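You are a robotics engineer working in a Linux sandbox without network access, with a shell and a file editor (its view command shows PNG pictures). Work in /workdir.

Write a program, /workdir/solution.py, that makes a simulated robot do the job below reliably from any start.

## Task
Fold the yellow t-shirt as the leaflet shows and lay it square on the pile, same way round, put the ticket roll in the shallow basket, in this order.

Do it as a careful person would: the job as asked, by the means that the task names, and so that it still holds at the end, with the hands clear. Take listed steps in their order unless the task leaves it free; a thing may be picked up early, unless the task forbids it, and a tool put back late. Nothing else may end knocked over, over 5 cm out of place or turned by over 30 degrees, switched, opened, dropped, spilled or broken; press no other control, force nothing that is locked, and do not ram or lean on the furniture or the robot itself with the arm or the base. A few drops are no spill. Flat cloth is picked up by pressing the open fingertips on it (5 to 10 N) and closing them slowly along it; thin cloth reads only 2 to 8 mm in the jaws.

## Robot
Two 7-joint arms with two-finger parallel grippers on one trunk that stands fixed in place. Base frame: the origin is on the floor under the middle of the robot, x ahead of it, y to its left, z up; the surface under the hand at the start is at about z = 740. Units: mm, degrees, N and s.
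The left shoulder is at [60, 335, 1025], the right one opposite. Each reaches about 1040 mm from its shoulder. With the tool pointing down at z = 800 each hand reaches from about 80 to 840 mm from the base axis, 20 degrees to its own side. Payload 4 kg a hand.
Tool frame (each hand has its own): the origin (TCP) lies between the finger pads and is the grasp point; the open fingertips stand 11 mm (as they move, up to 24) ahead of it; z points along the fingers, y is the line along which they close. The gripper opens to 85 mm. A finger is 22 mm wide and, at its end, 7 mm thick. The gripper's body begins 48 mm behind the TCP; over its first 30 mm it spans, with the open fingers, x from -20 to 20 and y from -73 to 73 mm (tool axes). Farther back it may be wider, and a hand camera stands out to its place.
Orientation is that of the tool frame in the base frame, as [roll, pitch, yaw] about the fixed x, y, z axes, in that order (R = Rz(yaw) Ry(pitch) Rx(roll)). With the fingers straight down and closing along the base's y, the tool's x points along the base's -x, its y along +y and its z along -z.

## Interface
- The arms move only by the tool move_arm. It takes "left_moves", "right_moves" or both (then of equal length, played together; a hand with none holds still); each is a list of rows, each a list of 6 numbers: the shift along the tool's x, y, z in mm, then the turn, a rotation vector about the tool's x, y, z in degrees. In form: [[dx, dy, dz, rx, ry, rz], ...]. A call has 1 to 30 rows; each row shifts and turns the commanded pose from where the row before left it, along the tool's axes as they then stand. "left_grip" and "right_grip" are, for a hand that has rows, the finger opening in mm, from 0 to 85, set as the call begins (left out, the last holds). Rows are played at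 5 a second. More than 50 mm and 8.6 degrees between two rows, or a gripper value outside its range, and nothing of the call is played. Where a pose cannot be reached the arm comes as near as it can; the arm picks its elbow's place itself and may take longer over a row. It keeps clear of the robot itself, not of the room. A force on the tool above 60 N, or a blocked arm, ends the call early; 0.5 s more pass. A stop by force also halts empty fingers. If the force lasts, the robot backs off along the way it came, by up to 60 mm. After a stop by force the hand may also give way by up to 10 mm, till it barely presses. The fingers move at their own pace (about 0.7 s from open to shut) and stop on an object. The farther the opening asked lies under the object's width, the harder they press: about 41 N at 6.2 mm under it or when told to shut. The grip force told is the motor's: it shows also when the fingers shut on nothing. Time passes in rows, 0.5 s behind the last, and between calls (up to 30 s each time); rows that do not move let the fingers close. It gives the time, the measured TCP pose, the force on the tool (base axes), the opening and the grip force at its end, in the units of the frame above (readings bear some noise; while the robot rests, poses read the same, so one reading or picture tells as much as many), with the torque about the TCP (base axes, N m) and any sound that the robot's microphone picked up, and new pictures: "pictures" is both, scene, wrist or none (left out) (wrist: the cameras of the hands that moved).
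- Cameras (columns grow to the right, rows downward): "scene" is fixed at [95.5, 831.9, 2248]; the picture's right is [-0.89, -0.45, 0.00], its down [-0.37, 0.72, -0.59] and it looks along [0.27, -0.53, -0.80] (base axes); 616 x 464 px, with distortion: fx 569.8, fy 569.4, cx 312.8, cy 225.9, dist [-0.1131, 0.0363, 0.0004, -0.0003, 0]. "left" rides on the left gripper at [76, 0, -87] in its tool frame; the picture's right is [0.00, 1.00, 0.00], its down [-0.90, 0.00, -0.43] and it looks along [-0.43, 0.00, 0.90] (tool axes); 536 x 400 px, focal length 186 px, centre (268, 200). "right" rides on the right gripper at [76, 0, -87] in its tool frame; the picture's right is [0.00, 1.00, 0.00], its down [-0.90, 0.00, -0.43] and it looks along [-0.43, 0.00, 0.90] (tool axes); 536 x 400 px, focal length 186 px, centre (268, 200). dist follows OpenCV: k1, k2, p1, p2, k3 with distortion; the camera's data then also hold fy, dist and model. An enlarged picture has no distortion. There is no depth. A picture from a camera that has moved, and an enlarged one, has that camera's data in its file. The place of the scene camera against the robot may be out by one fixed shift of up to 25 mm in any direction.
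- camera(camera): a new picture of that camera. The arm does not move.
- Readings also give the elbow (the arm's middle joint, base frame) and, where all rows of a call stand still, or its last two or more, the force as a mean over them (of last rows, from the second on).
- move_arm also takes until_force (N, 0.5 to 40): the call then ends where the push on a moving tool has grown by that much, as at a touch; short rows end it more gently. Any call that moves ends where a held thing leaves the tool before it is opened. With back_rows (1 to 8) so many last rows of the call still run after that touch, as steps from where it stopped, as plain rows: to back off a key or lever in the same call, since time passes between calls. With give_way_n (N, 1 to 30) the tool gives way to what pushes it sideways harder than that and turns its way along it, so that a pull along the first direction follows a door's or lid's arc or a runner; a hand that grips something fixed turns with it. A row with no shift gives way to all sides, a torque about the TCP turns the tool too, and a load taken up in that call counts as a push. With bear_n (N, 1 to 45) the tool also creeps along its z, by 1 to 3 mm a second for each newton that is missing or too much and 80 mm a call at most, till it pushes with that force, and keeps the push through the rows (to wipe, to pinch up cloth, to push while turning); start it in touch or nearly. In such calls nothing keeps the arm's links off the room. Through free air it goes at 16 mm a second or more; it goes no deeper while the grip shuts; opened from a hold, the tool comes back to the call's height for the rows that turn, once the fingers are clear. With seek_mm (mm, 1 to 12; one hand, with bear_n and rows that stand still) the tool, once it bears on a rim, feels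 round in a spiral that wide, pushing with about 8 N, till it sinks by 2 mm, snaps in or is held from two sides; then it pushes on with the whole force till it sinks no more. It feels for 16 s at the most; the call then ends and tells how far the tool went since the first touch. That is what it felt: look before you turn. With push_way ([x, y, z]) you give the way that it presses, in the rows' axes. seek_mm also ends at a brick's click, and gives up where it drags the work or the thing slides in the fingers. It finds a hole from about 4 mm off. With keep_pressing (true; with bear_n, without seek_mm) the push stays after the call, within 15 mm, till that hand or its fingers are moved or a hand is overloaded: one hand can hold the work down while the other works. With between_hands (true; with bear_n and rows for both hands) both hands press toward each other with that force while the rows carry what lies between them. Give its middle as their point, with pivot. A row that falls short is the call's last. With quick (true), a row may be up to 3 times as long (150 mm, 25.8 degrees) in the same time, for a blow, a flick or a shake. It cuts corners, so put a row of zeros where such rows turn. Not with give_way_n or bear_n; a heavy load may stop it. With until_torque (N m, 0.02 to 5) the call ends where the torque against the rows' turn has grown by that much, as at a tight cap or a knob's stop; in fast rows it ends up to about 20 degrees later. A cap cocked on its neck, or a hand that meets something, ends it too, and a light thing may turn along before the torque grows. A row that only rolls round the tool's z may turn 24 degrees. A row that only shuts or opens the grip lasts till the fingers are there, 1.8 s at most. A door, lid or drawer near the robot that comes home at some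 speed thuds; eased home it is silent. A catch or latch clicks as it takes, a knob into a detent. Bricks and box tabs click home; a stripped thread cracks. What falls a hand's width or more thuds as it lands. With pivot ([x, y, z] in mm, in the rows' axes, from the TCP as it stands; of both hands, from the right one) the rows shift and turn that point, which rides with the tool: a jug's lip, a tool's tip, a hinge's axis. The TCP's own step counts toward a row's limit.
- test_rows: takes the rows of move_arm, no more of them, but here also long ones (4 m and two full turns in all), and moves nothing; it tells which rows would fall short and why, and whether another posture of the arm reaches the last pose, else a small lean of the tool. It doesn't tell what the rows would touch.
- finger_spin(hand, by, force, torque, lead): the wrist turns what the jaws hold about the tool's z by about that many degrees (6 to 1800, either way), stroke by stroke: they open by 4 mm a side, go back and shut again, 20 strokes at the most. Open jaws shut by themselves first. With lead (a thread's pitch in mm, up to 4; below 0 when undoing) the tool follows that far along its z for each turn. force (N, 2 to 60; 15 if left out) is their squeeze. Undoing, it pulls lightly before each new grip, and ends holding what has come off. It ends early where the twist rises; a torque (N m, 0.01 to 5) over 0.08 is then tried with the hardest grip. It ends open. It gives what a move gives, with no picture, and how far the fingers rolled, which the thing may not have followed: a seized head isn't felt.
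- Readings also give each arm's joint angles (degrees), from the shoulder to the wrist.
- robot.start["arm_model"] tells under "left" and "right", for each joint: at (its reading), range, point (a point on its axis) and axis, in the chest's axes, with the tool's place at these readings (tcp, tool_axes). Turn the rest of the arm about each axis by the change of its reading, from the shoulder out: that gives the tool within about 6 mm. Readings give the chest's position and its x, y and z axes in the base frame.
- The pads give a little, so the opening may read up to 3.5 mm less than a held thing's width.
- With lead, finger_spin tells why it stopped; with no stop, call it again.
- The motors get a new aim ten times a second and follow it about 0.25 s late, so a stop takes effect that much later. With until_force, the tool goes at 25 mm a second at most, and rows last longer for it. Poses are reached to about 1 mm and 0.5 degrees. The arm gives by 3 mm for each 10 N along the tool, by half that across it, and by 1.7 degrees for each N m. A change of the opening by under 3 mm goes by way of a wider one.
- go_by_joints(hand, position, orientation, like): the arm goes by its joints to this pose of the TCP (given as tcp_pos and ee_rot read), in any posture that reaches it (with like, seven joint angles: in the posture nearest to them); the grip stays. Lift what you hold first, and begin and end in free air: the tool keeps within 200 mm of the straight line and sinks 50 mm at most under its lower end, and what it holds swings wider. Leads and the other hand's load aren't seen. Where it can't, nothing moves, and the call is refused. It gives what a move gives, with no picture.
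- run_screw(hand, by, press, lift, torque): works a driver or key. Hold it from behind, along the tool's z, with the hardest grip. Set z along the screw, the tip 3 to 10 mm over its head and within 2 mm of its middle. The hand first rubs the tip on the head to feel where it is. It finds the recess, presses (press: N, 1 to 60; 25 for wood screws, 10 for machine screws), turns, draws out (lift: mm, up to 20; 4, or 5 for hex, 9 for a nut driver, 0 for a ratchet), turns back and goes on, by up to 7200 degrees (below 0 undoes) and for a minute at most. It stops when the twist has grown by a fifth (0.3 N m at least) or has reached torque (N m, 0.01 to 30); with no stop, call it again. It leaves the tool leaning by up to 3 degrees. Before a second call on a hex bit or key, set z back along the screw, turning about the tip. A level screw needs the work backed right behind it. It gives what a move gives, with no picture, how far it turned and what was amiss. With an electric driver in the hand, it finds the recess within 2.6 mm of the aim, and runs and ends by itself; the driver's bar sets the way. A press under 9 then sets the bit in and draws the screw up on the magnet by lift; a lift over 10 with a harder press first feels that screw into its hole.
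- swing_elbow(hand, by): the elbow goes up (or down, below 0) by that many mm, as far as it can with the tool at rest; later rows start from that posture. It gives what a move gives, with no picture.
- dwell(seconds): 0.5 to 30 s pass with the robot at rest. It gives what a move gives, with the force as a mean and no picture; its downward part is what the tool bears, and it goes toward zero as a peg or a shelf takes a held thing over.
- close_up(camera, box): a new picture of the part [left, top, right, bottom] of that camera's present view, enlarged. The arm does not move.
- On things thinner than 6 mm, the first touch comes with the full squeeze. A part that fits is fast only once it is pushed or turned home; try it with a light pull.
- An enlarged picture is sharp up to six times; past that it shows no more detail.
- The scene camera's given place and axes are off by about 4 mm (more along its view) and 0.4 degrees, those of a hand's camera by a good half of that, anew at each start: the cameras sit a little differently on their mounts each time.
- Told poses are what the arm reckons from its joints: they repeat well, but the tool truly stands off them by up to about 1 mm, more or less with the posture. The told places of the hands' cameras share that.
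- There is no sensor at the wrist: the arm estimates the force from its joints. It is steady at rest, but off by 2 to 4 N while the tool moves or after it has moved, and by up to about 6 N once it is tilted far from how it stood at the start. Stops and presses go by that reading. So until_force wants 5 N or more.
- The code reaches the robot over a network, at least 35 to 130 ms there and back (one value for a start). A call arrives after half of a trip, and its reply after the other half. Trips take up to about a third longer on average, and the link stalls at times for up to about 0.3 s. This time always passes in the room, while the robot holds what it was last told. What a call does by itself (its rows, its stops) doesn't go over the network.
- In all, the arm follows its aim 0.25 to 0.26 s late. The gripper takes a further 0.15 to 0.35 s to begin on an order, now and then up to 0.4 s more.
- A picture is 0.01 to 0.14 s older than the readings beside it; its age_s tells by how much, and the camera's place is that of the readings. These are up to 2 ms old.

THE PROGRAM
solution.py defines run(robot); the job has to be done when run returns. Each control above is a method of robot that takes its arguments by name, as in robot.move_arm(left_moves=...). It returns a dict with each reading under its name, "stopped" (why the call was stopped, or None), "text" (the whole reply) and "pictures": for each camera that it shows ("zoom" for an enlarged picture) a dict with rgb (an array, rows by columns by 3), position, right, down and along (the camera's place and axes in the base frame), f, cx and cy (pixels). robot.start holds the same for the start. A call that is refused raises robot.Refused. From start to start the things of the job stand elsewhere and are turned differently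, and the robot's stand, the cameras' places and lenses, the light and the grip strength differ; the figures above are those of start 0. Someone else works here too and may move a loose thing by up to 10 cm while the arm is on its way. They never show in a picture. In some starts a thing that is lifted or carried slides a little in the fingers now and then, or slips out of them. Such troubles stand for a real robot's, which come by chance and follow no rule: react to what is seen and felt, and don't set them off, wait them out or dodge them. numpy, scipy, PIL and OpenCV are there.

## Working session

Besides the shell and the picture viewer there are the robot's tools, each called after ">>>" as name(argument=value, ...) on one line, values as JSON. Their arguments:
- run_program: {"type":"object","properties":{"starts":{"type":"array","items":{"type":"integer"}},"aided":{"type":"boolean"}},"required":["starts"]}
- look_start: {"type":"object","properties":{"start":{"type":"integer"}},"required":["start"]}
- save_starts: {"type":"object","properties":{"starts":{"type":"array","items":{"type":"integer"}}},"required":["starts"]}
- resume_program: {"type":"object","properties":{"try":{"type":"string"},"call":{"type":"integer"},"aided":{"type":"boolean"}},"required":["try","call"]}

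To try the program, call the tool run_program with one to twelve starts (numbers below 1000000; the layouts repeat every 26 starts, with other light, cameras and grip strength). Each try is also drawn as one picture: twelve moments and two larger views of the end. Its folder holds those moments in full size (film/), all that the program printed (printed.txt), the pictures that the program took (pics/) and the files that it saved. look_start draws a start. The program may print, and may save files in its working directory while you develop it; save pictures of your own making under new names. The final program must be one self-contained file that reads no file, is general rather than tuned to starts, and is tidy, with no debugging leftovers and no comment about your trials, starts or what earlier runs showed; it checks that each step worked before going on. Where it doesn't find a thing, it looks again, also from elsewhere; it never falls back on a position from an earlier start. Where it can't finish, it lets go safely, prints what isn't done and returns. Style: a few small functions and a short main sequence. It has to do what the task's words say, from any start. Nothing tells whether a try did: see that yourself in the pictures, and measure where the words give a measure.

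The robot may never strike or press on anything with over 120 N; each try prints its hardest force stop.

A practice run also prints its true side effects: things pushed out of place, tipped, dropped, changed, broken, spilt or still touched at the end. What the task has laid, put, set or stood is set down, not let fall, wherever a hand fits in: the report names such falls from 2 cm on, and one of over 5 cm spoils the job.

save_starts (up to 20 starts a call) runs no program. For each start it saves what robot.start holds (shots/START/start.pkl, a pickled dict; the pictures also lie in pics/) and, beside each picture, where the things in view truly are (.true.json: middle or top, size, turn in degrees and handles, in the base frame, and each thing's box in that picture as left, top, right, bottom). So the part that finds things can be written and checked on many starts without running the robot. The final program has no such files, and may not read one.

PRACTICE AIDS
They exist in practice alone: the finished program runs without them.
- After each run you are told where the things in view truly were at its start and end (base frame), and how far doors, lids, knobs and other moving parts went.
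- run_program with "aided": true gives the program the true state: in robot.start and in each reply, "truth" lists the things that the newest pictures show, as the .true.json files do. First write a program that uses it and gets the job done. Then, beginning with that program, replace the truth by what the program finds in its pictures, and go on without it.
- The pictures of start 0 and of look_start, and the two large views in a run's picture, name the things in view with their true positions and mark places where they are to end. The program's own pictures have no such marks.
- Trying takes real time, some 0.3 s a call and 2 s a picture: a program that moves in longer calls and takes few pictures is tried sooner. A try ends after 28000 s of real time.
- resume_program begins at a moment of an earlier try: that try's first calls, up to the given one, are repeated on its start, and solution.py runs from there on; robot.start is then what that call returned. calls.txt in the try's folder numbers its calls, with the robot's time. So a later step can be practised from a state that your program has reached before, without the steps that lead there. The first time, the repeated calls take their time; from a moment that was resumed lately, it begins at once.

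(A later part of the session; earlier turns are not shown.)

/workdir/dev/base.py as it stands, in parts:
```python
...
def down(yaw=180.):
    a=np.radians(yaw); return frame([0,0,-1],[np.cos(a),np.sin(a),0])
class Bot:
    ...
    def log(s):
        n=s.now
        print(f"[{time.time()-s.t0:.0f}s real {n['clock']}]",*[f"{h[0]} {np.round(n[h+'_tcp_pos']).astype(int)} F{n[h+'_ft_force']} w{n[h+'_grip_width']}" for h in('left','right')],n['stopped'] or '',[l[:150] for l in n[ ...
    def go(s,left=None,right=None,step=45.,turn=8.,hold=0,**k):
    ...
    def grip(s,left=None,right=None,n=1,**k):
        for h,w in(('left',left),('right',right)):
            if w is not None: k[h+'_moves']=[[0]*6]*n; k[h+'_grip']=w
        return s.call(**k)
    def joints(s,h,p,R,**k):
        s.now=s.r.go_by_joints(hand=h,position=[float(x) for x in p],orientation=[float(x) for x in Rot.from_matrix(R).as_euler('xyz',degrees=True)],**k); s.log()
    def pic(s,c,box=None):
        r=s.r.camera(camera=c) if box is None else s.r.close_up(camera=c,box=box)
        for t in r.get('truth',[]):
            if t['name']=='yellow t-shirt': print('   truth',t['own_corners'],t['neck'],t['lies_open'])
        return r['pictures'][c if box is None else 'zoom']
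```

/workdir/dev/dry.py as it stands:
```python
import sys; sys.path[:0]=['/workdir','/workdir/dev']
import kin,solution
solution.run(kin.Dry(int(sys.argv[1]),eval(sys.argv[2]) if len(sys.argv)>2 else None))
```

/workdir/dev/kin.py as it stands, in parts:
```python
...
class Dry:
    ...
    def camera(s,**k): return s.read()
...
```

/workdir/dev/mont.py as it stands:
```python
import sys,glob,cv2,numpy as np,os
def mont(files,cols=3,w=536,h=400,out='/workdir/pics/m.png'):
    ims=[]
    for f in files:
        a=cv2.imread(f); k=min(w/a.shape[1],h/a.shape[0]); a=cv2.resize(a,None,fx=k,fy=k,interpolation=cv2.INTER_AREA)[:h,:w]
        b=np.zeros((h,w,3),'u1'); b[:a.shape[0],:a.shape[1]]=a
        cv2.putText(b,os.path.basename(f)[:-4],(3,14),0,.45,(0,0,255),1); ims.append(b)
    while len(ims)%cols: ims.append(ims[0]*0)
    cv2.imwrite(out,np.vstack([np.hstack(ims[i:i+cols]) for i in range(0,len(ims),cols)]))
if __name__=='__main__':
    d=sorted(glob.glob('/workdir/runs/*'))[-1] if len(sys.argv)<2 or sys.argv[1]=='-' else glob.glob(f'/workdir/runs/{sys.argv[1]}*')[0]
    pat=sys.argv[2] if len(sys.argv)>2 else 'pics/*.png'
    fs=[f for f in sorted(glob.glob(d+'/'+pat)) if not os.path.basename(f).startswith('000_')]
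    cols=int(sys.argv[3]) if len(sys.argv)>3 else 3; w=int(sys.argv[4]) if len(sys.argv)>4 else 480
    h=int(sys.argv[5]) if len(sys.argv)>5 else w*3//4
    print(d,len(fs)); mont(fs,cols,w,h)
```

>>> run_program(starts=[1,27,53,79], aided=true)

```text
start 1: the program ran to its end; ended at 33 s after 12 calls; force stops 0; side effects: prize tee is still touched; picture: runs/005_start1/film.png
truly, at the start (base frame, mm): yellow t-shirt middle [495.0, 383.0, 782.0], its own corners (two of the hem, then the upper outer ends) [[476.0, 349.0, 746.0], [488.0, 407.0, 745.0], [472.0, 467.0, 745.0], [542.0, 331.0, 745.0]], the middle of its top edge [486.0, 427.0, 796.0], 18% lying open; ticket roll middle [735.0, -332.0, 755.0], turned -91.0 degrees; shallow basket middle [486.0, 384.0, 770.0], turned -90.0 degrees; raffle lollipop carton middle [780.0, 425.0, 890.0], turned -92.0 degrees; raffle lollipop carton middle [780.0, 425.0, 790.0], turned -88.0 degrees; folded yellow t-shirt middle [489.0, -315.0, 771.0], turned -82.0 degrees; folded yellow t-shirt middle [501.0, -305.0, 750.0], turned -85.0 degrees
truly, at the end (base frame, mm): yellow t-shirt middle [504.0, 87.0, 1097.0], its own corners (two of the hem, then the upper outer ends) [[470.0, 99.0, 907.0], [520.0, 82.0, 907.0], [469.0, 152.0, 1063.0], [561.0, 49.0, 1078.0]], the middle of its top edge [506.0, 92.0, 1272.0], 12% lying open; ticket roll middle [735.0, -332.0, 755.0], turned -91.0 degrees; shirt basket top [486.0, 384.0, 744.0], turned -90.0 degrees; folded yellow t-shirt middle [489.0, -315.0, 771.0], turned -82.0 degrees; folded yellow t-shirt middle [501.0, -305.0, 750.0], turned -85.0 degrees
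variant 2 Wed Dec 23 13:38:26 2026 /workdir/runs/005_start1
[9s real 8.9] l [ 430  384 1000] F[0.8, 1.1, 0.1] w85.1 r [ 375  -19 1056] F[-0.1, -0.1, 0.0] w85.1  
[22s real 21.6] l [ 430  384 1000] F[1.4, 0.9, -0.6] w85.1 r [ 450 -250 1050] F[-1.4, -1.5, 0.1] w85.1  
   truth [[476.0, 349.0, 746.0], [488.0, 407.0, 745.0], [472.0, 467.0, 745.0], [542.0, 331.0, 745.0]] [486.0, 427.0, 796.0] 0.18
   truth [[476.0, 349.0, 746.0], [488.0, 407.0, 745.0], [472.0, 467.0, 745.0], [542.0, 331.0, 745.0]] [486.0, 427.0, 796.0] 0.18
[26s real 23.0] l [486 427 889] F[-1.0, -0.4, 1.1] w45.1 r [ 450 -250 1050] F[-1.2, -1.1, -0.2] w85.1  
[39s real 24.4] l [486 427 798] F[0.9, 0.6, 1.5] w45.1 r [ 450 -250 1050] F[-1.0, -1.7, -0.4] w85.1  
[71s real 26.7] l [485 427 799] F[0.3, 0.9, 1.4] w3.7 r [ 450 -250 1050] F[-1.0, -1.5, -0.3] w85.1  
[123s real 30.3] l [ 501  119 1289] F[-1.0, -0.1, -1.8] w3.7 r [ 450 -250 1050] F[-3.2, -1.6, -1.0] w85.1  
   truth [[514.0, 46.0, 908.0], [554.0, 77.0, 907.0], [460.0, 100.0, 1062.0], [596.0, 122.0, 1080.0]] [526.0, 109.0, 1272.0] 0.13
   truth [[509.0, 53.0, 908.0], [546.0, 88.0, 907.0], [458.0, 106.0, 1062.0], [593.0, 128.0, 1081.0]] [526.0, 109.0, 1272.0] 0.13
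[160s real 33.2] l [ 501  120 1290] F[-4.0, -0.5, -0.8] w3.3 r [ 450 -250 1050] F[-1.9, -1.5, 0.0] w85.1  
   truth [[470.0, 100.0, 907.0], [518.0, 81.0, 907.0], [469.0, 153.0, 1063.0], [560.0, 50.0, 1078.0]] [506.0, 92.0, 1272.0] 0.11
Wed Dec 23 13:41:08 2026

start 27: the program ran to its end; ended at 34 s after 12 calls; force stops 0; side effects: prize tee is still touched; picture: runs/005_start27/film.png
truly, at the start (base frame, mm): yellow t-shirt middle [495.0, 383.0, 782.0], its own corners (two of the hem, then the upper outer ends) [[476.0, 349.0, 746.0], [488.0, 407.0, 745.0], [472.0, 467.0, 745.0], [542.0, 331.0, 745.0]], the middle of its top edge [486.0, 427.0, 796.0], 18% lying open; ticket roll middle [735.0, -332.0, 755.0], turned -91.0 degrees; shallow basket middle [486.0, 384.0, 770.0], turned -90.0 degrees; folded yellow t-shirt middle [489.0, -315.0, 771.0], turned -82.0 degrees; raffle lollipop carton middle [780.0, 425.0, 890.0], turned -92.0 degrees; folded yellow t-shirt middle [501.0, -305.0, 750.0], turned -85.0 degrees
truly, at the end (base frame, mm): yellow t-shirt middle [531.0, 91.0, 1214.0], its own corners (two of the hem, then the upper outer ends) [[453.0, 75.0, 1095.0], [553.0, 73.0, 1050.0], [590.0, 89.0, 1106.0], [479.0, 73.0, 1284.0]], the middle of its top edge [582.0, 119.0, 1183.0], 10% lying open; ticket roll middle [735.0, -332.0, 755.0], turned -91.0 degrees; shirt basket top [486.0, 384.0, 744.0], turned -90.0 degrees; folded yellow t-shirt middle [489.0, -315.0, 771.0], turned -82.0 degrees; folded yellow t-shirt middle [501.0, -305.0, 750.0], turned -85.0 degrees
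variant 1 Wed Dec 23 13:38:25 2026 /workdir/runs/005_start27
[9s real 9.1] l [ 430  385 1000] F[0.7, 0.0, -0.2] w85.1 r [ 455  -65 1096] F[0.7, 0.5, -0.5] w85.1  
[23s real 22.1] l [ 430  385 1000] F[-0.5, 1.1, -0.7] w85.1 r [ 450 -250 1050] F[1.0, 1.9, 1.5] w85.1  
   truth [[476.0, 349.0, 746.0], [488.0, 407.0, 745.0], [472.0, 467.0, 745.0], [542.0, 331.0, 745.0]] [486.0, 427.0, 796.0] 0.18
   truth [[476.0, 349.0, 746.0], [488.0, 407.0, 745.0], [472.0, 467.0, 745.0], [542.0, 331.0, 745.0]] [486.0, 427.0, 796.0] 0.18
[27s real 24.1] l [528 331 890] F[-0.1, 0.7, 0.9] w45.1 r [ 450 -250 1050] F[0.6, 2.2, 1.5] w85.1  
[41s real 25.5] l [528 333 777] F[1.4, -2.1, 7.9] w46.1 r [ 450 -250 1050] F[1.6, 1.6, 1.8] w85.1  
[85s real 27.6] l [529 333 779] F[0.2, 0.0, 11.3] w10.2 r [ 450 -250 1050] F[0.9, 2.1, 1.5] w85.1  
[152s real 31.2] l [ 500  122 1285] F[0.5, -1.0, 1.1] w9.3 r [ 450 -250 1050] F[1.1, 1.6, 1.4] w85.1  
   truth [[517.0, 59.0, 1090.0], [568.0, 133.0, 1048.0], [583.0, 175.0, 1104.0], [532.0, 91.0, 1279.0]] [557.0, 188.0, 1186.0] 0.1
   truth [[511.0, 69.0, 1087.0], [576.0, 151.0, 1049.0], [582.0, 189.0, 1106.0], [531.0, 91.0, 1279.0]] [554.0, 193.0, 1186.0] 0.1
[195s real 34.0] l [ 499  118 1290] F[-0.2, -1.3, -0.7] w8.3 r [ 450 -250 1050] F[2.0, 2.5, 0.9] w85.1  
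   truth [[453.0, 75.0, 1095.0], [553.0, 73.0, 1050.0], [590.0, 88.0, 1106.0], [479.0, 73.0, 1285.0]] [580.0, 118.0, 1182.0] 0.1
Wed Dec 23 13:41:43 2026

start 53: the program ran to its end; ended at 39 s after 12 calls; force stops 0; side effects: prize tee is still touched; picture: runs/005_start53/film.png
truly, at the start (base frame, mm): yellow t-shirt middle [495.0, 383.0, 782.0], its own corners (two of the hem, then the upper outer ends) [[476.0, 349.0, 746.0], [488.0, 407.0, 745.0], [472.0, 467.0, 745.0], [542.0, 331.0, 745.0]], the middle of its top edge [486.0, 427.0, 796.0], 18% lying open; ticket roll middle [735.0, -332.0, 755.0], turned -91.0 degrees; shallow basket middle [486.0, 384.0, 770.0], turned -90.0 degrees; raffle lollipop carton middle [780.0, 425.0, 890.0], turned -92.0 degrees; raffle lollipop carton middle [780.0, 425.0, 790.0], turned -88.0 degrees; raffle lollipop carton middle [900.0, 425.0, 890.0], turned -92.0 degrees
truly, at the end (base frame, mm): yellow t-shirt middle [480.0, 98.0, 1091.0], its own corners (two of the hem, then the upper outer ends) [[514.0, 128.0, 881.0], [561.0, 97.0, 1037.0], [522.0, 100.0, 1277.0], [442.0, 123.0, 892.0]], the middle of its top edge [528.0, 153.0, 1132.0], 11% lying open; ticket roll middle [735.0, -332.0, 755.0], turned -91.0 degrees; shirt basket top [486.0, 384.0, 744.0], turned -90.0 degrees; folded yellow t-shirt middle [489.0, -315.0, 771.0], turned -82.0 degrees; folded yellow t-shirt middle [501.0, -305.0, 750.0], turned -85.0 degrees
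variant 0 Wed Dec 23 13:38:25 2026 /workdir/runs/005_start53
[9s real 9.1] l [ 430  384 1000] F[0.1, 0.9, 0.3] w85.1 r [ 375  -26 1109] F[-0.2, -0.5, -0.1] w85.1  
[22s real 21.9] l [ 430  384 1000] F[0.8, 1.1, 0.5] w85.1 r [ 450 -250 1050] F[2.3, 2.0, -4.2] w85.1  
   truth [[476.0, 349.0, 746.0], [488.0, 407.0, 745.0], [472.0, 467.0, 745.0], [542.0, 331.0, 745.0]] [486.0, 427.0, 796.0] 0.18
   truth [[476.0, 349.0, 746.0], [488.0, 407.0, 745.0], [472.0, 467.0, 745.0], [542.0, 331.0, 745.0]] [486.0, 427.0, 796.0] 0.18
[28s real 25.0] l [474 455 890] F[-0.6, 1.3, -0.4] w45.2 r [ 450 -250 1050] F[1.4, 2.4, -5.0] w85.1  
[37s real 26.4] l [473 455 773] F[-0.1, 1.4, 0.1] w45.2 r [ 450 -250 1050] F[1.8, 2.3, -4.7] w85.1  
[125s real 32.0] l [473 455 774] F[1.4, 0.4, 1.8] w8.0 r [ 450 -250 1050] F[1.9, 2.2, -4.6] w85.1  
[194s real 36.1] l [ 499  120 1290] F[-0.6, -0.3, -2.2] w7.2 r [ 450 -250 1050] F[2.8, 1.4, -5.0] w85.1  
   truth [[500.0, 117.0, 881.0], [537.0, 157.0, 1037.0], [528.0, 129.0, 1278.0], [476.0, 50.0, 896.0]] [485.0, 154.0, 1131.0] 0.11
   truth [[501.0, 127.0, 881.0], [538.0, 162.0, 1038.0], [528.0, 129.0, 1278.0], [469.0, 63.0, 894.0]] [487.0, 159.0, 1132.0] 0.1
[225s real 39.0] l [ 500  120 1290] F[-1.7, 2.1, -0.3] w6.8 r [ 450 -250 1050] F[3.0, 2.6, -3.9] w85.1  
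   truth [[515.0, 129.0, 880.0], [561.0, 97.0, 1037.0], [522.0, 100.0, 1277.0], [443.0, 124.0, 891.0]] [528.0, 153.0, 1132.0] 0.11
Wed Dec 23 13:42:12 2026

start 79: the program ran to its end; ended at 34 s after 12 calls; force stops 0; side effects: prize tee is still touched; picture: runs/005_start79/film.png
truly, at the start (base frame, mm): yellow t-shirt middle [495.0, 383.0, 782.0], its own corners (two of the hem, then the upper outer ends) [[477.0, 348.0, 746.0], [488.0, 406.0, 745.0], [472.0, 467.0, 745.0], [542.0, 331.0, 745.0]], the middle of its top edge [486.0, 427.0, 796.0], 18% lying open; ticket roll middle [735.0, -332.0, 755.0], turned -91.0 degrees; shirt basket top [486.0, 383.0, 744.0], turned -90.0 degrees; raffle lollipop carton middle [780.0, 425.0, 890.0], turned -92.0 degrees; shallow basket middle [486.0, 383.0, 770.0], turned -90.0 degrees; raffle lollipop carton middle [780.0, 425.0, 790.0], turned -88.0 degrees; raffle lollipop carton middle [900.0, 425.0, 890.0], turned -92.0 degrees; folded yellow t-shirt middle [489.0, -315.0, 771.0], turned -82.0 degrees; folded yellow t-shirt middle [500.0, -305.0, 750.0], turned -85.0 degrees; raffle lollipop carton middle [900.0, 425.0, 790.0], turned -88.0 degrees
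truly, at the end (base frame, mm): yellow t-shirt middle [526.0, 99.0, 1113.0], its own corners (two of the hem, then the upper outer ends) [[510.0, 99.0, 1254.0], [488.0, 177.0, 1031.0], [540.0, 112.0, 898.0], [461.0, 64.0, 1077.0]], the middle of its top edge [508.0, 51.0, 1000.0], 12% lying open; ticket roll middle [735.0, -332.0, 755.0], turned -91.0 degrees; shirt basket top [486.0, 383.0, 744.0], turned -90.0 degrees; folded yellow t-shirt middle [489.0, -315.0, 771.0], turned -82.0 degrees; folded yellow t-shirt middle [500.0, -305.0, 750.0], turned -85.0 degrees
variant 3 Wed Dec 23 13:38:26 2026 /workdir/runs/005_start79
[9s real 8.6] l [ 430  384 1000] F[-0.1, -1.5, 2.9] w85.3 r [ 455  -69 1054] F[-0.1, 0.1, 0.7] w85.3  
[22s real 21.6] l [ 430  384 1000] F[-0.4, 0.0, 0.4] w85.3 r [ 451 -250 1050] F[0.8, 2.3, -2.9] w85.3  
   truth [[477.0, 348.0, 746.0], [488.0, 406.0, 745.0], [472.0, 467.0, 745.0], [542.0, 331.0, 745.0]] [486.0, 427.0, 796.0] 0.18
   truth [[477.0, 348.0, 746.0], [488.0, 406.0, 745.0], [472.0, 467.0, 745.0], [542.0, 331.0, 745.0]] [486.0, 427.0, 796.0] 0.18
[28s real 24.8] l [462 322 891] F[-0.7, -1.2, 0.5] w45.2 r [ 451 -250 1050] F[1.7, 2.2, -3.5] w85.3  
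[37s real 26.1] l [461 322 774] F[2.4, -0.7, 1.4] w45.2 r [ 451 -250 1050] F[1.0, 2.2, -2.9] w85.3  
[62s real 28.1] l [462 322 775] F[-0.5, -0.3, 4.0] w6.5 r [ 451 -250 1050] F[0.9, 2.6, -2.5] w85.3  
[130s real 31.6] l [ 500  120 1289] F[-0.1, 0.1, -1.1] w5.1 r [ 451 -250 1050] F[2.2, 2.5, -1.7] w85.3  
   truth [[525.0, 119.0, 1250.0], [458.0, 104.0, 1029.0], [547.0, 133.0, 896.0], [527.0, 46.0, 1078.0]] [575.0, 78.0, 1000.0] 0.12
   truth [[525.0, 119.0, 1250.0], [454.0, 114.0, 1029.0], [541.0, 145.0, 896.0], [526.0, 55.0, 1076.0]] [570.0, 85.0, 999.0] 0.12
[161s real 34.2] l [ 499  120 1290] F[-2.0, 0.6, -0.1] w5.1 r [ 451 -250 1050] F[1.6, 2.3, -2.5] w85.3  
   truth [[510.0, 99.0, 1254.0], [489.0, 178.0, 1031.0], [539.0, 110.0, 897.0], [461.0, 65.0, 1077.0]] [507.0, 51.0, 1000.0] 0.12
Wed Dec 23 13:41:10 2026
```

```bash
cd /workdir; cat /tmp/load.txt | cut -c1-5 | xargs; ls runs
```

```text
0.18 0.13 0.09 0.06 0.05 0.03 0.02 0.02 0.09 0.14 0.10 0.07 0.05 0.03
001_start0
004_start1
005_start1
005_start27
005_start53
005_start79
```

```bash
cd /workdir; python3 -c "
import sys,glob;sys.path.append('dev');from mont import *
fs=[]
for s in (1,27,53,79):
    z=sorted(glob.glob(f'runs/005_start{s}/pics/*zoom.png'))
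    for i,f in enumerate(z[1:]):
        a=cv2.imread(f); cv2.imwrite(f'/tmp/{s}_{i}.png',np.rot90(a,-1)); fs.append(f'/tmp/{s}_{i}.png')
mont(fs,4,400,536)
a=cv2.imread(sorted(glob.glob('runs/005_start1/pics/*zoom.png'))[0]);cv2.imwrite('pics/a.png',cv2.resize(a,None,fx=1.5,fy=1.5))
"; cat runs/005_start53/calls.txt
```

```text
1 9.1 s go_by_joints
2 21.9 s go_by_joints
3 22.0 s close_up
4 22.1 s camera
5 25.0 s move_arm
6 26.4 s move_arm
7 32.0 s move_arm
8 36.1 s move_arm
9 36.2 s camera
10 36.3 s close_up
11 39.0 s move_arm
12 39.1 s close_up
```

View /workdir/pics/m.png

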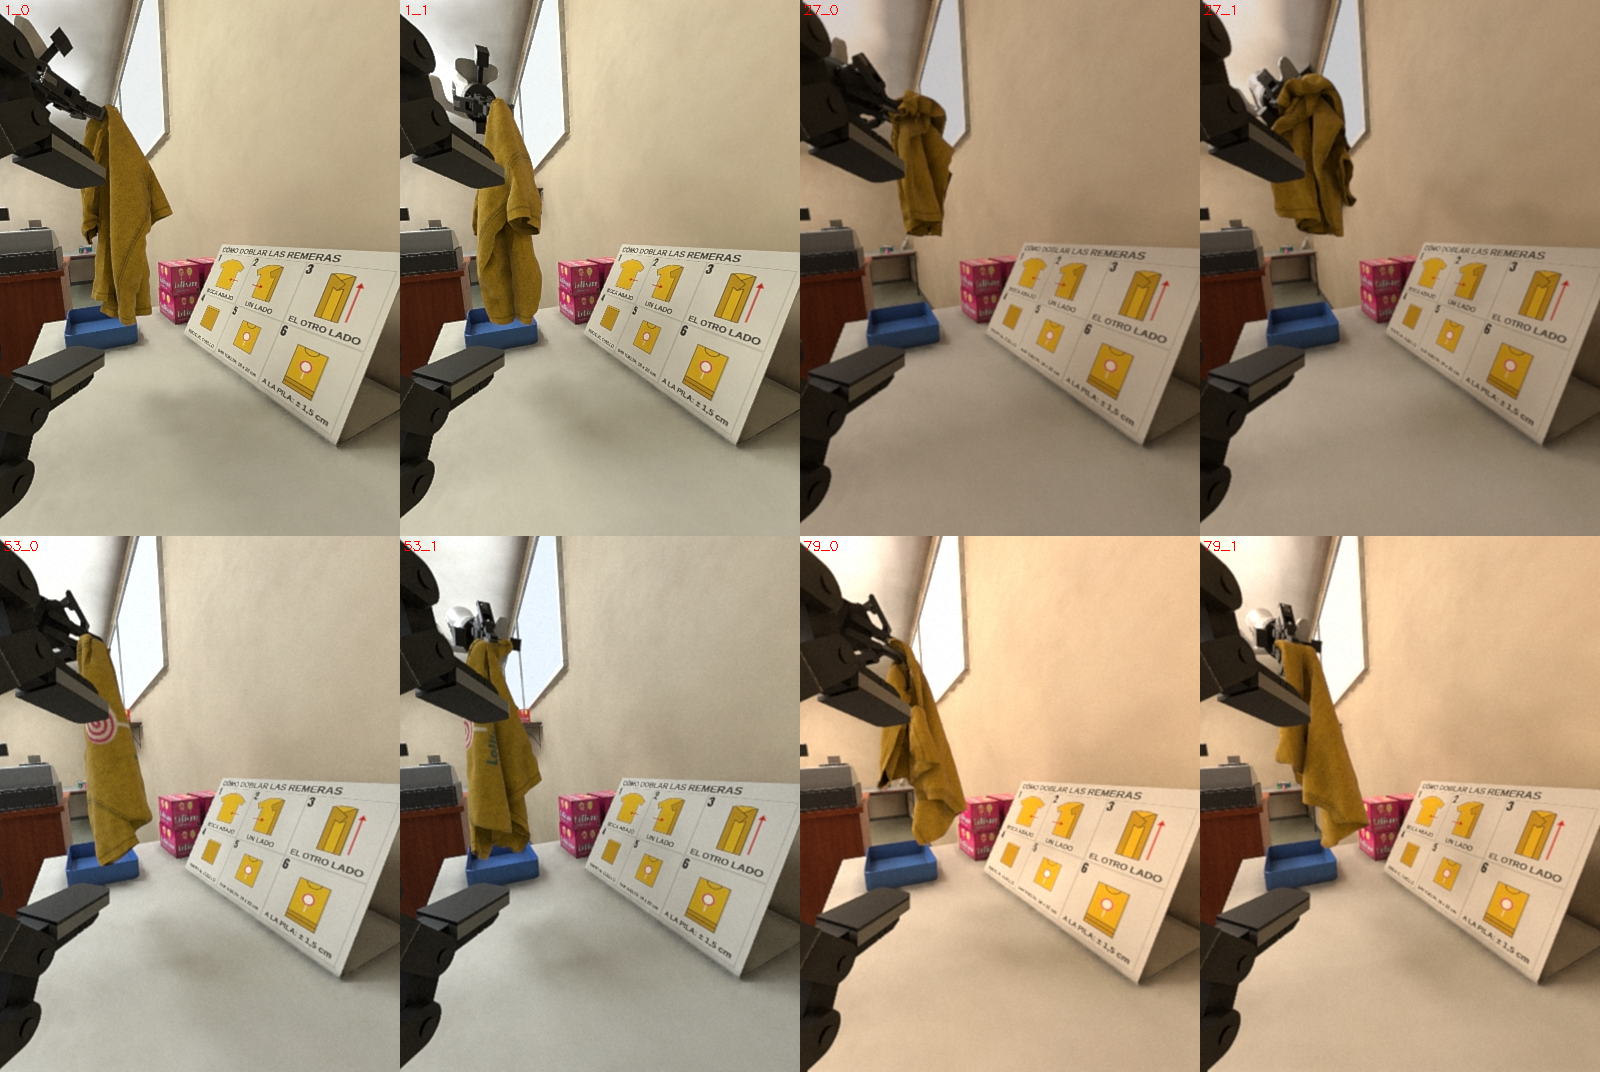

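View /workdir/pics/a.png

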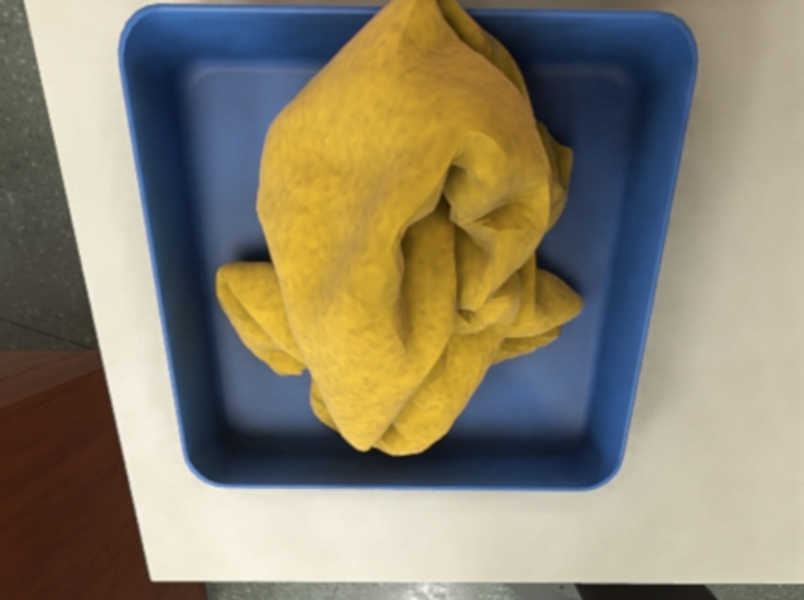

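```bash
cd /workdir; cat >> dev/base.py <<'E'
SH=dict(left=np.array([60,335,1025.]),right=np.array([60,-335,1025.]))
def lean(h,p,yaw,least=0):
    d=np.asarray(p,float)-SH[h]; r=np.hypot(*d[:2])
    for t in np.radians(np.arange(least,80,1.)):
        w=np.array([r-310*np.sin(t),d[2]+310*np.cos(t)]); L=np.hypot(*w)
        if L<695 and np.arctan2(w[1],w[0])-np.arccos((L*L+314**2-421**2)/(2*L*314))+np.pi/2-t<np.radians(104): break
    return np.asarray(p,float),Rot.from_rotvec(np.array([d[1],-d[0],0])/r*t).as_matrix()@down(yaw)
def proj(p,P):
    d=P-p['position']; z=d@p['along']; x=d@p['right']/z; y=d@p['down']/z
    if 'dist' in p:
        k1,k2,p1,p2,k3=p['dist']; r=x*x+y*y; g=1+k1*r+k2*r*r+k3*r**3
        x,y=x*g+2*p1*x*y+p2*(r+2*x*x),y*g+p1*(r+2*y*y)+2*p2*x*y
    return np.where(z>0,p['f']*x+p['cx'],-1).astype('f4'),(p.get('fy',p['f'])*y+p['cy']).astype('f4')
def top(p,name,z=745,yc=30):
    X,Y=np.meshgrid(np.arange(760,220,-1.),np.arange(yc+360,yc-360,-1.),indexing='ij')
    im=cv2.remap(p['rgb'],*proj(p,np.stack([X,Y,X*0+z],-1)),2)[:,:,::-1].copy()
    for x in range(300,800,100):
        for y in range(-800,800,100):
            c=(int(yc+360-y),760-x); cv2.drawMarker(im,c,(255,0,0),0,7)
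            if x==300: cv2.putText(im,str(y),(c[0]-15,535),0,.45,(0,255,0))
        cv2.putText(im,str(x),(0,765-x),0,.45,(0,255,0))
    cv2.imwrite(name+'.png',im)
def save(n,p): cv2.imwrite(n+'.png', p['rgb'][:,:,::-1])
E
cat dev/base.py - > solution.py <<'E'
def run(robot):
    b=Bot(robot)
    b.joints('right',*lean('right',[400,-330,1050],0),like=[0,20,0,90,0,70,0])
    b.go(left=[lean('left',[540,-110,1180],60),lean('left',[470,170,850],60),lean('left',[460,200,790],60)],step=35)
    b.go(right=lean('right',[430,-60,1020],0))
    p=b.pic('right');save('a0',p);top(b.pic('right',[88,0,448,270]),'a1');save('a2',b.pic('scene'))
E
python3 dev/dry.py 1 "dict(left=[39, 17, 66, 79, -76, 105, 4])"
```

```text
[0s real 3] l [ 499  118 1293] F[39, 17, 66, 79, -76, 105, 4] w85 r [ 400 -330 1050] F[-1, 5, 0, 100, 0, 74, 0] w85  
[0s real 8.3] l [460 200 790] F[57, 52, 63, 112, -58, 55, -25] w85 r [ 400 -330 1050] F[-1, 5, 0, 100, 0, 74, 0] w85  
[0s real 10.4] l [460 200 790] F[57, 52, 63, 112, -58, 55, -25] w85 r [ 430  -60 1020] F[27, 22, -13, 84, 5, 74, -40] w85  
```

>>> resume_program(try="005_start53", call=8, aided=true)

```text
start 53: the program ran to its end; ended at 52 s after 6 calls; force stops 0; side effects: prize tee is still touched; picture: runs/006_start53/film.png
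truly, at the start (base frame, mm): yellow t-shirt middle [495.0, 383.0, 782.0], its own corners (two of the hem, then the upper outer ends) [[476.0, 349.0, 746.0], [488.0, 407.0, 745.0], [472.0, 467.0, 745.0], [542.0, 331.0, 745.0]], the middle of its top edge [486.0, 427.0, 796.0], 18% lying open; ticket roll middle [735.0, -332.0, 755.0], turned -91.0 degrees; shallow basket middle [486.0, 384.0, 770.0], turned -90.0 degrees; raffle lollipop carton middle [780.0, 425.0, 890.0], turned -92.0 degrees; raffle lollipop carton middle [780.0, 425.0, 790.0], turned -88.0 degrees; raffle lollipop carton middle [900.0, 425.0, 890.0], turned -92.0 degrees
truly, at the end (base frame, mm): yellow t-shirt middle [488.0, 32.0, 761.0], its own corners (two of the hem, then the upper outer ends) [[544.0, -100.0, 741.0], [536.0, 35.0, 742.0], [469.0, 216.0, 761.0], [465.0, -117.0, 741.0]], the middle of its top edge [495.0, 107.0, 742.0], 32% lying open; ticket roll middle [735.0, -332.0, 755.0], turned -91.0 degrees; shirt basket top [486.0, 384.0, 744.0], turned -90.0 degrees; shallow basket middle [486.0, 384.0, 770.0], turned -90.0 degrees; folded yellow t-shirt middle [489.0, -315.0, 771.0], turned -82.0 degrees; folded yellow t-shirt middle [501.0, -305.0, 750.0], turned -85.0 degrees; raffle lollipop carton middle [780.0, 425.0, 790.0], turned -88.0 degrees; leaflet middle [846.0, 70.0, 873.0], turned -84.0 degrees; raffle lollipop carton middle [780.0, 425.0, 890.0], turned -92.0 degrees
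[98s real 43.4] l [ 499  120 1290] F[-0.6, 0.1, -1.9] w7.2 r [ 400 -331 1050] F[0.6, -3.7, 1.5] w85.1  
[184s real 49.1] l [459 200 790] F[0.0, 1.0, -0.1] w4.8 r [ 400 -330 1050] F[-1.1, -2.5, 0.7] w85.1  
[211s real 51.8] l [459 200 790] F[-0.2, 0.9, -1.1] w4.8 r [ 430  -60 1020] F[-1.2, -1.0, -0.3] w85.1  
   truth [[544.0, -100.0, 741.0], [536.0, 35.0, 742.0], [469.0, 216.0, 761.0], [465.0, -117.0, 741.0]] [495.0, 107.0, 742.0] 0.32
   truth [[544.0, -100.0, 741.0], [536.0, 35.0, 742.0], [469.0, 216.0, 761.0], [465.0, -117.0, 741.0]] [495.0, 107.0, 742.0] 0.32
   truth [[544.0, -100.0, 741.0], [536.0, 35.0, 742.0], [469.0, 216.0, 761.0], [465.0, -117.0, 741.0]] [495.0, 107.0, 742.0] 0.32
```

```bash
cd /workdir; python3 dev/mont.py - 'a*.png' 2 720
```

```text
/workdir/runs/006_start53 3
```

View /workdir/pics/m.png

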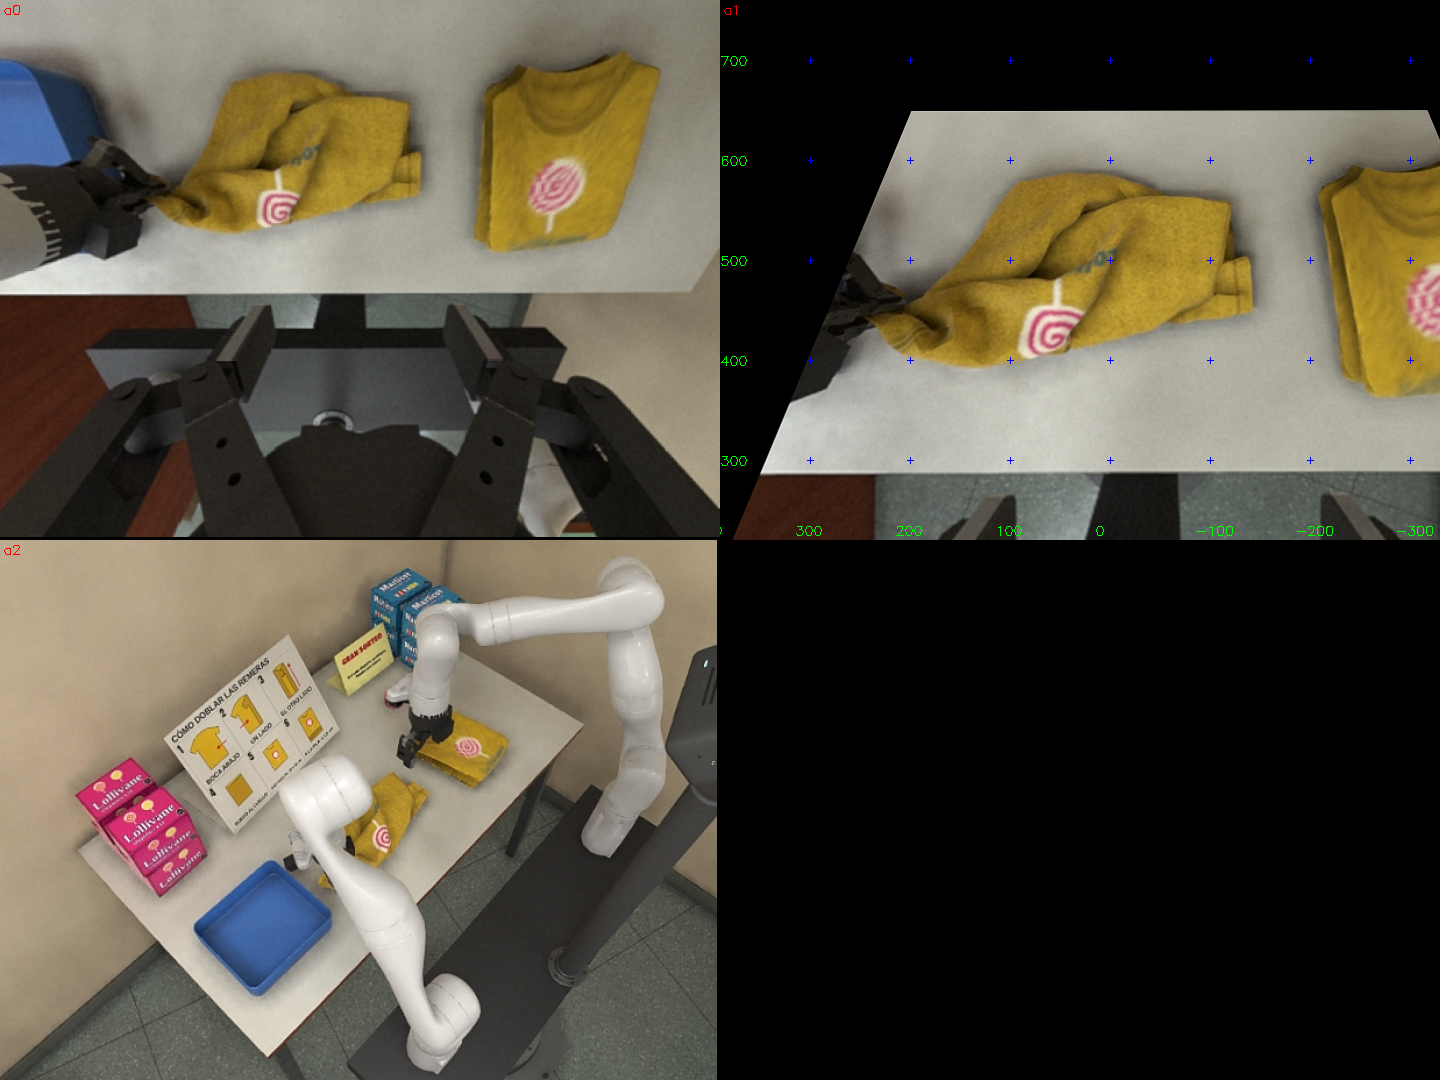

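```bash
cd /workdir; cat dev/base.py - > solution.py <<'E'
def run(robot):
    b=Bot(robot); box=[190,170,410,380]
    b.go(right=[lean('right',[472,-125,850],90),lean('right',[472,-125,775],90)],right_grip=40)
    b.go(right=lean('right',[472,-125,762],90))
    b.grip(right=0); save('a0',b.pic('right',[188,180,348,300]))
    def two(x,z,w=385): return dict(left=lean('left',[x,35+w/2,z],60),right=lean('right',[x,35-w/2,z],90))
    def go2(l,**k): b.go(left=[a['left'] for a in l],right=[a['right'] for a in l],**k)
    go2([two(470,950,350),two(400,1170)]); save('a1',b.pic('scene',box)); save('a2',b.pic('right'))
    go2([two(280,1150),two(280,1050),two(480,830),two(640,790)],step=35)
    save('a3',b.pic('scene',box))
    go2([two(645,775)]); b.grip(left=45,right=45)
    b.go(left=[lean('left',[645,230,860],60),lean('left',[450,400,1000],0)],right=[lean('right',[645,-160,860],90),lean('right',[440,35,1120],0)])
    top(b.pic('right',[88,0,448,270]),'a4');save('a5',b.pic('scene',box))
E
python3 dev/dry.py 1 "dict(left=[57, 52, 63, 112, -58, 55, -25],right=[27, 22, -13, 84, 5, 74, -40])"; cat runs/006*/calls.txt
```

```text
[0s real 3.5] l [464 203 789] F[57, 52, 63, 112, -58, 55, -25] w85 r [ 472 -125  775] F[10, 45, -25, 103, 28, 39, 39] w40  
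[0s real 4.4] l [464 203 789] F[57, 52, 63, 112, -58, 55, -25] w85 r [ 472 -125  762] F[11, 46, -24, 103, 29, 37, 38] w40  
[0s real 5.3] l [464 203 789] F[57, 52, 63, 112, -58, 55, -25] w85 r [ 472 -125  762] F[11, 46, -24, 103, 29, 37, 38] w4  
[0s real 8.2] l [ 400  227 1170] F[81, 20, 95, 79, -21, 102, -50] w85 r [ 400 -158 1170] F[-2, 13, -39, 72, 8, 98, 55] w4  
[0s real 13.1] l [640 227 790] F[34, 61, 51, 74, -48, 67, -39] w85 r [ 640 -158  790] F[3, 58, -28, 68, 27, 61, 56] w4  
[0s real 14.0] l [645 228 775] F[33, 62, 51, 74, -49, 66, -39] w85 r [ 645 -157  775] F[4, 60, -28, 67, 28, 60, 57] w4  
[0s real 14.9] l [645 228 775] F[33, 62, 51, 74, -49, 66, -39] w45 r [ 645 -157  775] F[4, 60, -28, 67, 28, 60, 57] w45  
[0s real 18.4] l [ 450  400 1000] F[29, 19, 53, 100, -16, 69, 28] w45 r [ 440   35 1120] F[37, 32, -14, 51, 7, 98, -48] w45  
1 9.1 s go_by_joints
2 21.9 s go_by_joints
3 22.0 s close_up
4 22.1 s camera
5 25.0 s move_arm
6 26.4 s move_arm
7 32.0 s move_arm
8 36.1 s move_arm
9 43.4 s go_by_joints
10 49.1 s move_arm
11 51.8 s move_arm
12 51.9 s camera
13 52.0 s close_up
14 52.2 s camera
```

```bash
cd /workdir; sed -i "s/ F{n\[h+'_ft_force'\]} w/ q{np.round(n[h+'_joint angles']).astype(int).tolist()} F{n[h+'_ft_force'][2]} w/" dev/base.py solution.py; python3 dev/dry.py 1 | head -1
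```

```text
[0s real 3.5] l [ 452  453 1053] q[5, 15, 30, 89, -8, 78, -154] F30 w85 r [ 472 -125  775] q[36, 42, 15, 104, -17, 37, 78] F15 w40  
```

>>> resume_program(try="006_start53", call=14, aided=true)

```text
start 53: the program ran to its end; ended at 78 s after 14 calls; force stops 0; side effects: none; picture: runs/007_start53/film.png
truly, at the start (base frame, mm): yellow t-shirt middle [495.0, 383.0, 782.0], its own corners (two of the hem, then the upper outer ends) [[476.0, 349.0, 746.0], [488.0, 407.0, 745.0], [472.0, 467.0, 745.0], [542.0, 331.0, 745.0]], the middle of its top edge [486.0, 427.0, 796.0], 18% lying open; ticket roll middle [735.0, -332.0, 755.0], turned -91.0 degrees; shallow basket middle [486.0, 384.0, 770.0], turned -90.0 degrees; raffle lollipop carton middle [780.0, 425.0, 890.0], turned -92.0 degrees; raffle lollipop carton middle [780.0, 425.0, 790.0], turned -88.0 degrees; raffle lollipop carton middle [900.0, 425.0, 890.0], turned -92.0 degrees
truly, at the end (base frame, mm): yellow t-shirt middle [587.0, 42.0, 749.0], its own corners (two of the hem, then the upper outer ends) [[426.0, -132.0, 745.0], [415.0, 171.0, 753.0], [651.0, 250.0, 745.0], [633.0, -156.0, 741.0]], the middle of its top edge [568.0, 81.0, 746.0], 59% lying open; shirt basket top [486.0, 384.0, 744.0], turned -90.0 degrees; shallow basket middle [486.0, 384.0, 770.0], turned -90.0 degrees; raffle lollipop carton middle [780.0, 425.0, 890.0], turned -92.0 degrees; raffle lollipop carton middle [780.0, 425.0, 790.0], turned -88.0 degrees
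[42s real 56.8] l [460 200 790] q[5, 38, -19, 110, 20, 35, -96] F-0.1 w4.8 r [ 473 -125  776] q[7, 46, -30, 102, 34, 41, 35] F0.7 w40.1  
[52s real 57.5] l [460 200 790] q[5, 38, -19, 110, 20, 35, -96] F0.4 w4.8 r [ 474 -125  767] q[7, 46, -29, 103, 35, 39, 33] F11.6 w41.2  
[141s real 63.1] l [460 200 790] q[5, 38, -19, 110, 20, 35, -96] F1.0 w4.8 r [ 476 -124  769] q[7, 46, -30, 103, 34, 39, 34] F14.2 w6.1  
   truth [[538.0, -110.0, 742.0], [527.0, 25.0, 741.0], [470.0, 215.0, 762.0], [466.0, -116.0, 741.0]] [474.0, 109.0, 742.0] 0.3
[187s real 66.0] l [ 398  228 1170] q[-5, 7, -26, 77, 3, 96, -80] F-1.2 w4.8 r [ 400 -154 1164] q[-5, 14, -45, 72, 10, 98, 53] F-0.6 w4.8  
   truth [[402.0, -109.0, 900.0], [390.0, 177.0, 900.0], [408.0, 243.0, 1141.0], [398.0, -148.0, 1126.0]] [377.0, 86.0, 1075.0] 0.13
   truth [[395.0, -110.0, 900.0], [384.0, 176.0, 899.0], [408.0, 243.0, 1141.0], [398.0, -148.0, 1127.0]] [375.0, 85.0, 1075.0] 0.13
[248s real 71.0] l [639 229 789] q[0, 54, -20, 72, 20, 57, -83] F-0.2 w4.8 r [ 639 -159  789] q[2, 59, -31, 68, 30, 62, 54] F-1.1 w4.8  
   truth [[424.0, -132.0, 745.0], [415.0, 171.0, 753.0], [649.0, 245.0, 760.0], [636.0, -153.0, 753.0]] [569.0, 80.0, 746.0] 0.53
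[270s real 72.6] l [646 228 775] q[0, 56, -20, 72, 20, 55, -83] F-0.6 w4.8 r [ 644 -158  775] q[2, 60, -31, 68, 31, 60, 55] F-0.6 w4.8  
[283s real 74.0] l [646 228 775] q[0, 56, -20, 72, 20, 55, -83] F-0.8 w44.8 r [ 645 -158  775] q[2, 60, -31, 67, 31, 60, 55] F-0.8 w44.8  
[296s real 77.4] l [ 450  400 1000] q[-44, 20, -45, 97, 15, 69, -5] F-1.0 w44.8 r [ 440   36 1121] q[36, 32, -17, 50, 9, 99, -50] F0.5 w44.8  
   truth [[426.0, -132.0, 745.0], [415.0, 171.0, 753.0], [651.0, 250.0, 745.0], [633.0, -156.0, 741.0]] [568.0, 81.0, 746.0] 0.59
   truth [[426.0, -132.0, 745.0], [415.0, 171.0, 753.0], [651.0, 250.0, 745.0], [633.0, -156.0, 741.0]] [568.0, 81.0, 746.0] 0.59
```

```bash
cd /workdir; python3 dev/mont.py - 'a*.png' 3 600
```

```text
/workdir/runs/007_start53 6
```

View /workdir/pics/m.png

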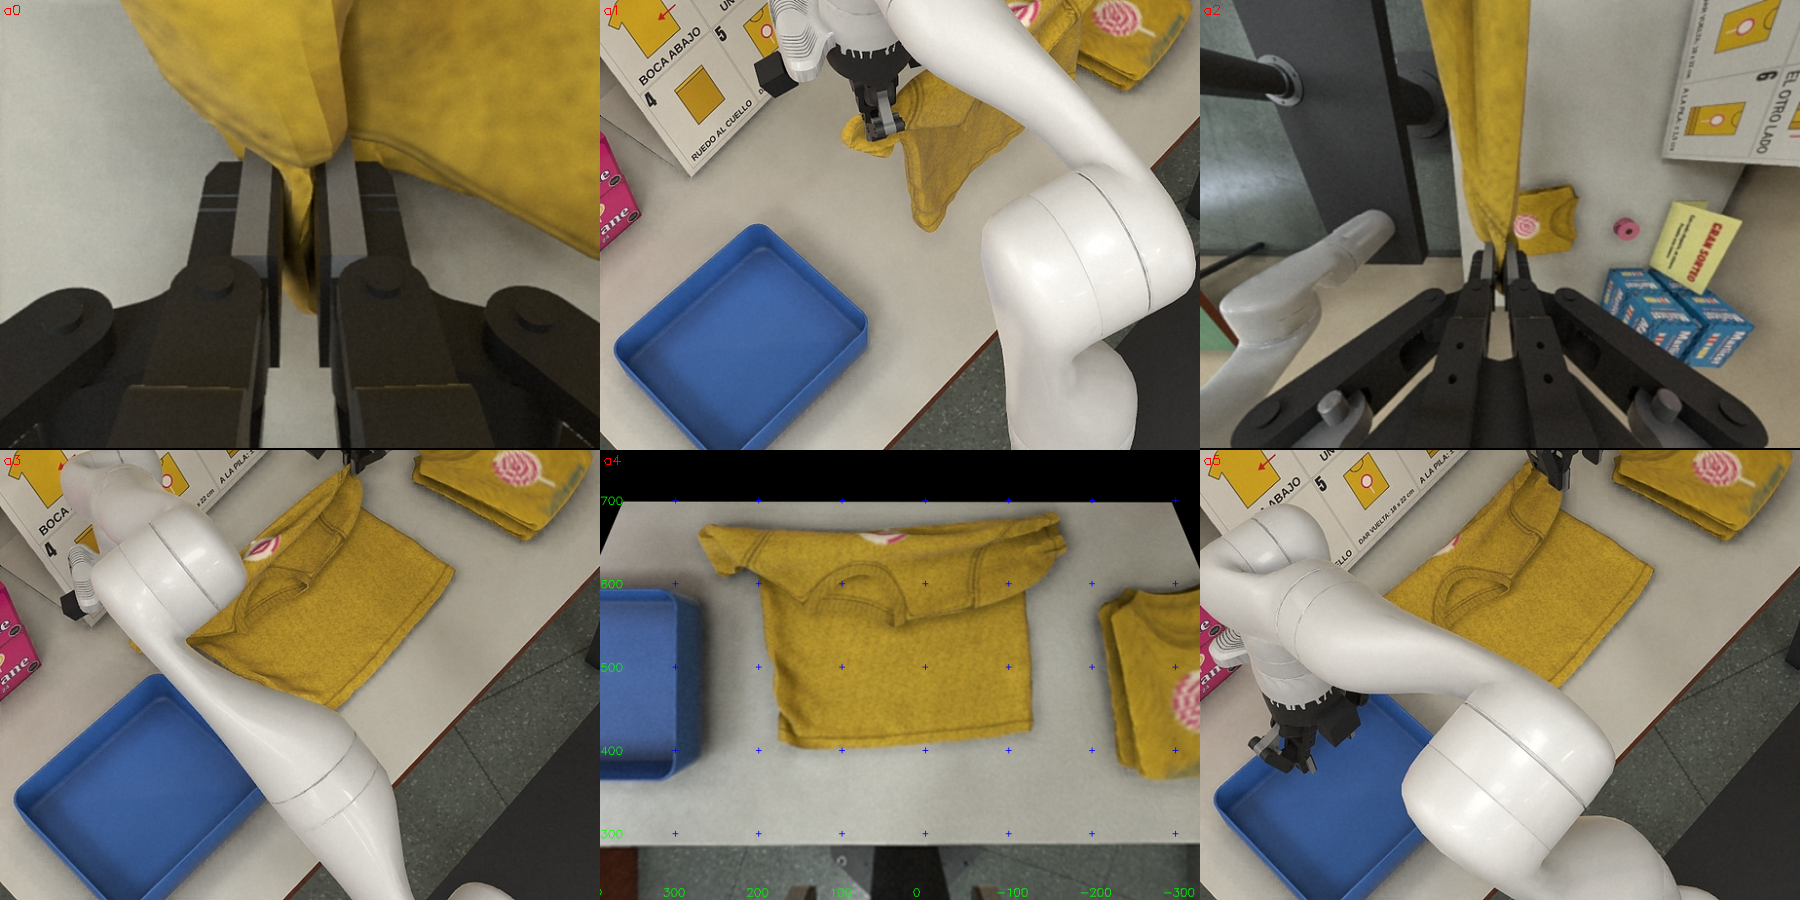

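```bash
cd /workdir; cat dev/base.py - > solution.py <<'E'
def run(robot):
    b=Bot(robot); b.log=lambda:None; out=[]; T={}
    def shot(c,box=None):
        r=robot.camera(camera=c) if box is None else robot.close_up(camera=c,box=box)
        for t in r['truth']: T[t['name']+str(int(t['centre'][2]) if 'fold' in t['name'] else '')]=t
        out.append(list(r['pictures'].values())[0])
    b.go(left=[lean('left',[420,335,1080],90),lean('left',[420,335,1120],0,15)],right=[lean('right',[420,-335,1080],90 if b.now['right_joint angles'][6]>0 else -90),lean('right',[420,-335,1120],0,15)]) if b.now['left_joint angles'][6]<0 else \
    b.go(left=[lean('left',[420,335,1080],-90),lean('left',[420,335,1120],0,15)],right=[lean('right',[420,-335,1080],90 if b.now['right_joint angles'][6]>0 else -90),lean('right',[420,-335,1120],0,15)])
    shot('left');shot('right');shot('scene')
    B=np.array(T['shallow basket']['centre']); P=np.array(T['folded yellow t-shirt771']['centre'] if 'folded yellow t-shirt771' in T else B-[0,750,0])
    b.go(left=lean('left',[B[0]-60,B[1],1030],0),right=lean('right',[P[0]-60,P[1],1030],0))
    shot('left',[128,15,408,225]);shot('right',[128,15,408,225])
    m=(B+P)/2; h,o=('left','right') if m[1]>0 else ('right','left')
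    b.go(**{h:lean(h,[m[0]-20,m[1],1130],0,10)}); shot(h); shot(h,[88,0,448,270]);shot('scene')
    b.go(**{h:lean(h,[m[0]+40,m[1],1130],0,35)}); shot(h)
    pickle.dump((out,T),open('survey.pkl','wb')); print(time.time()-b.t0,time.ctime())
E
```

```text
(no output)
```

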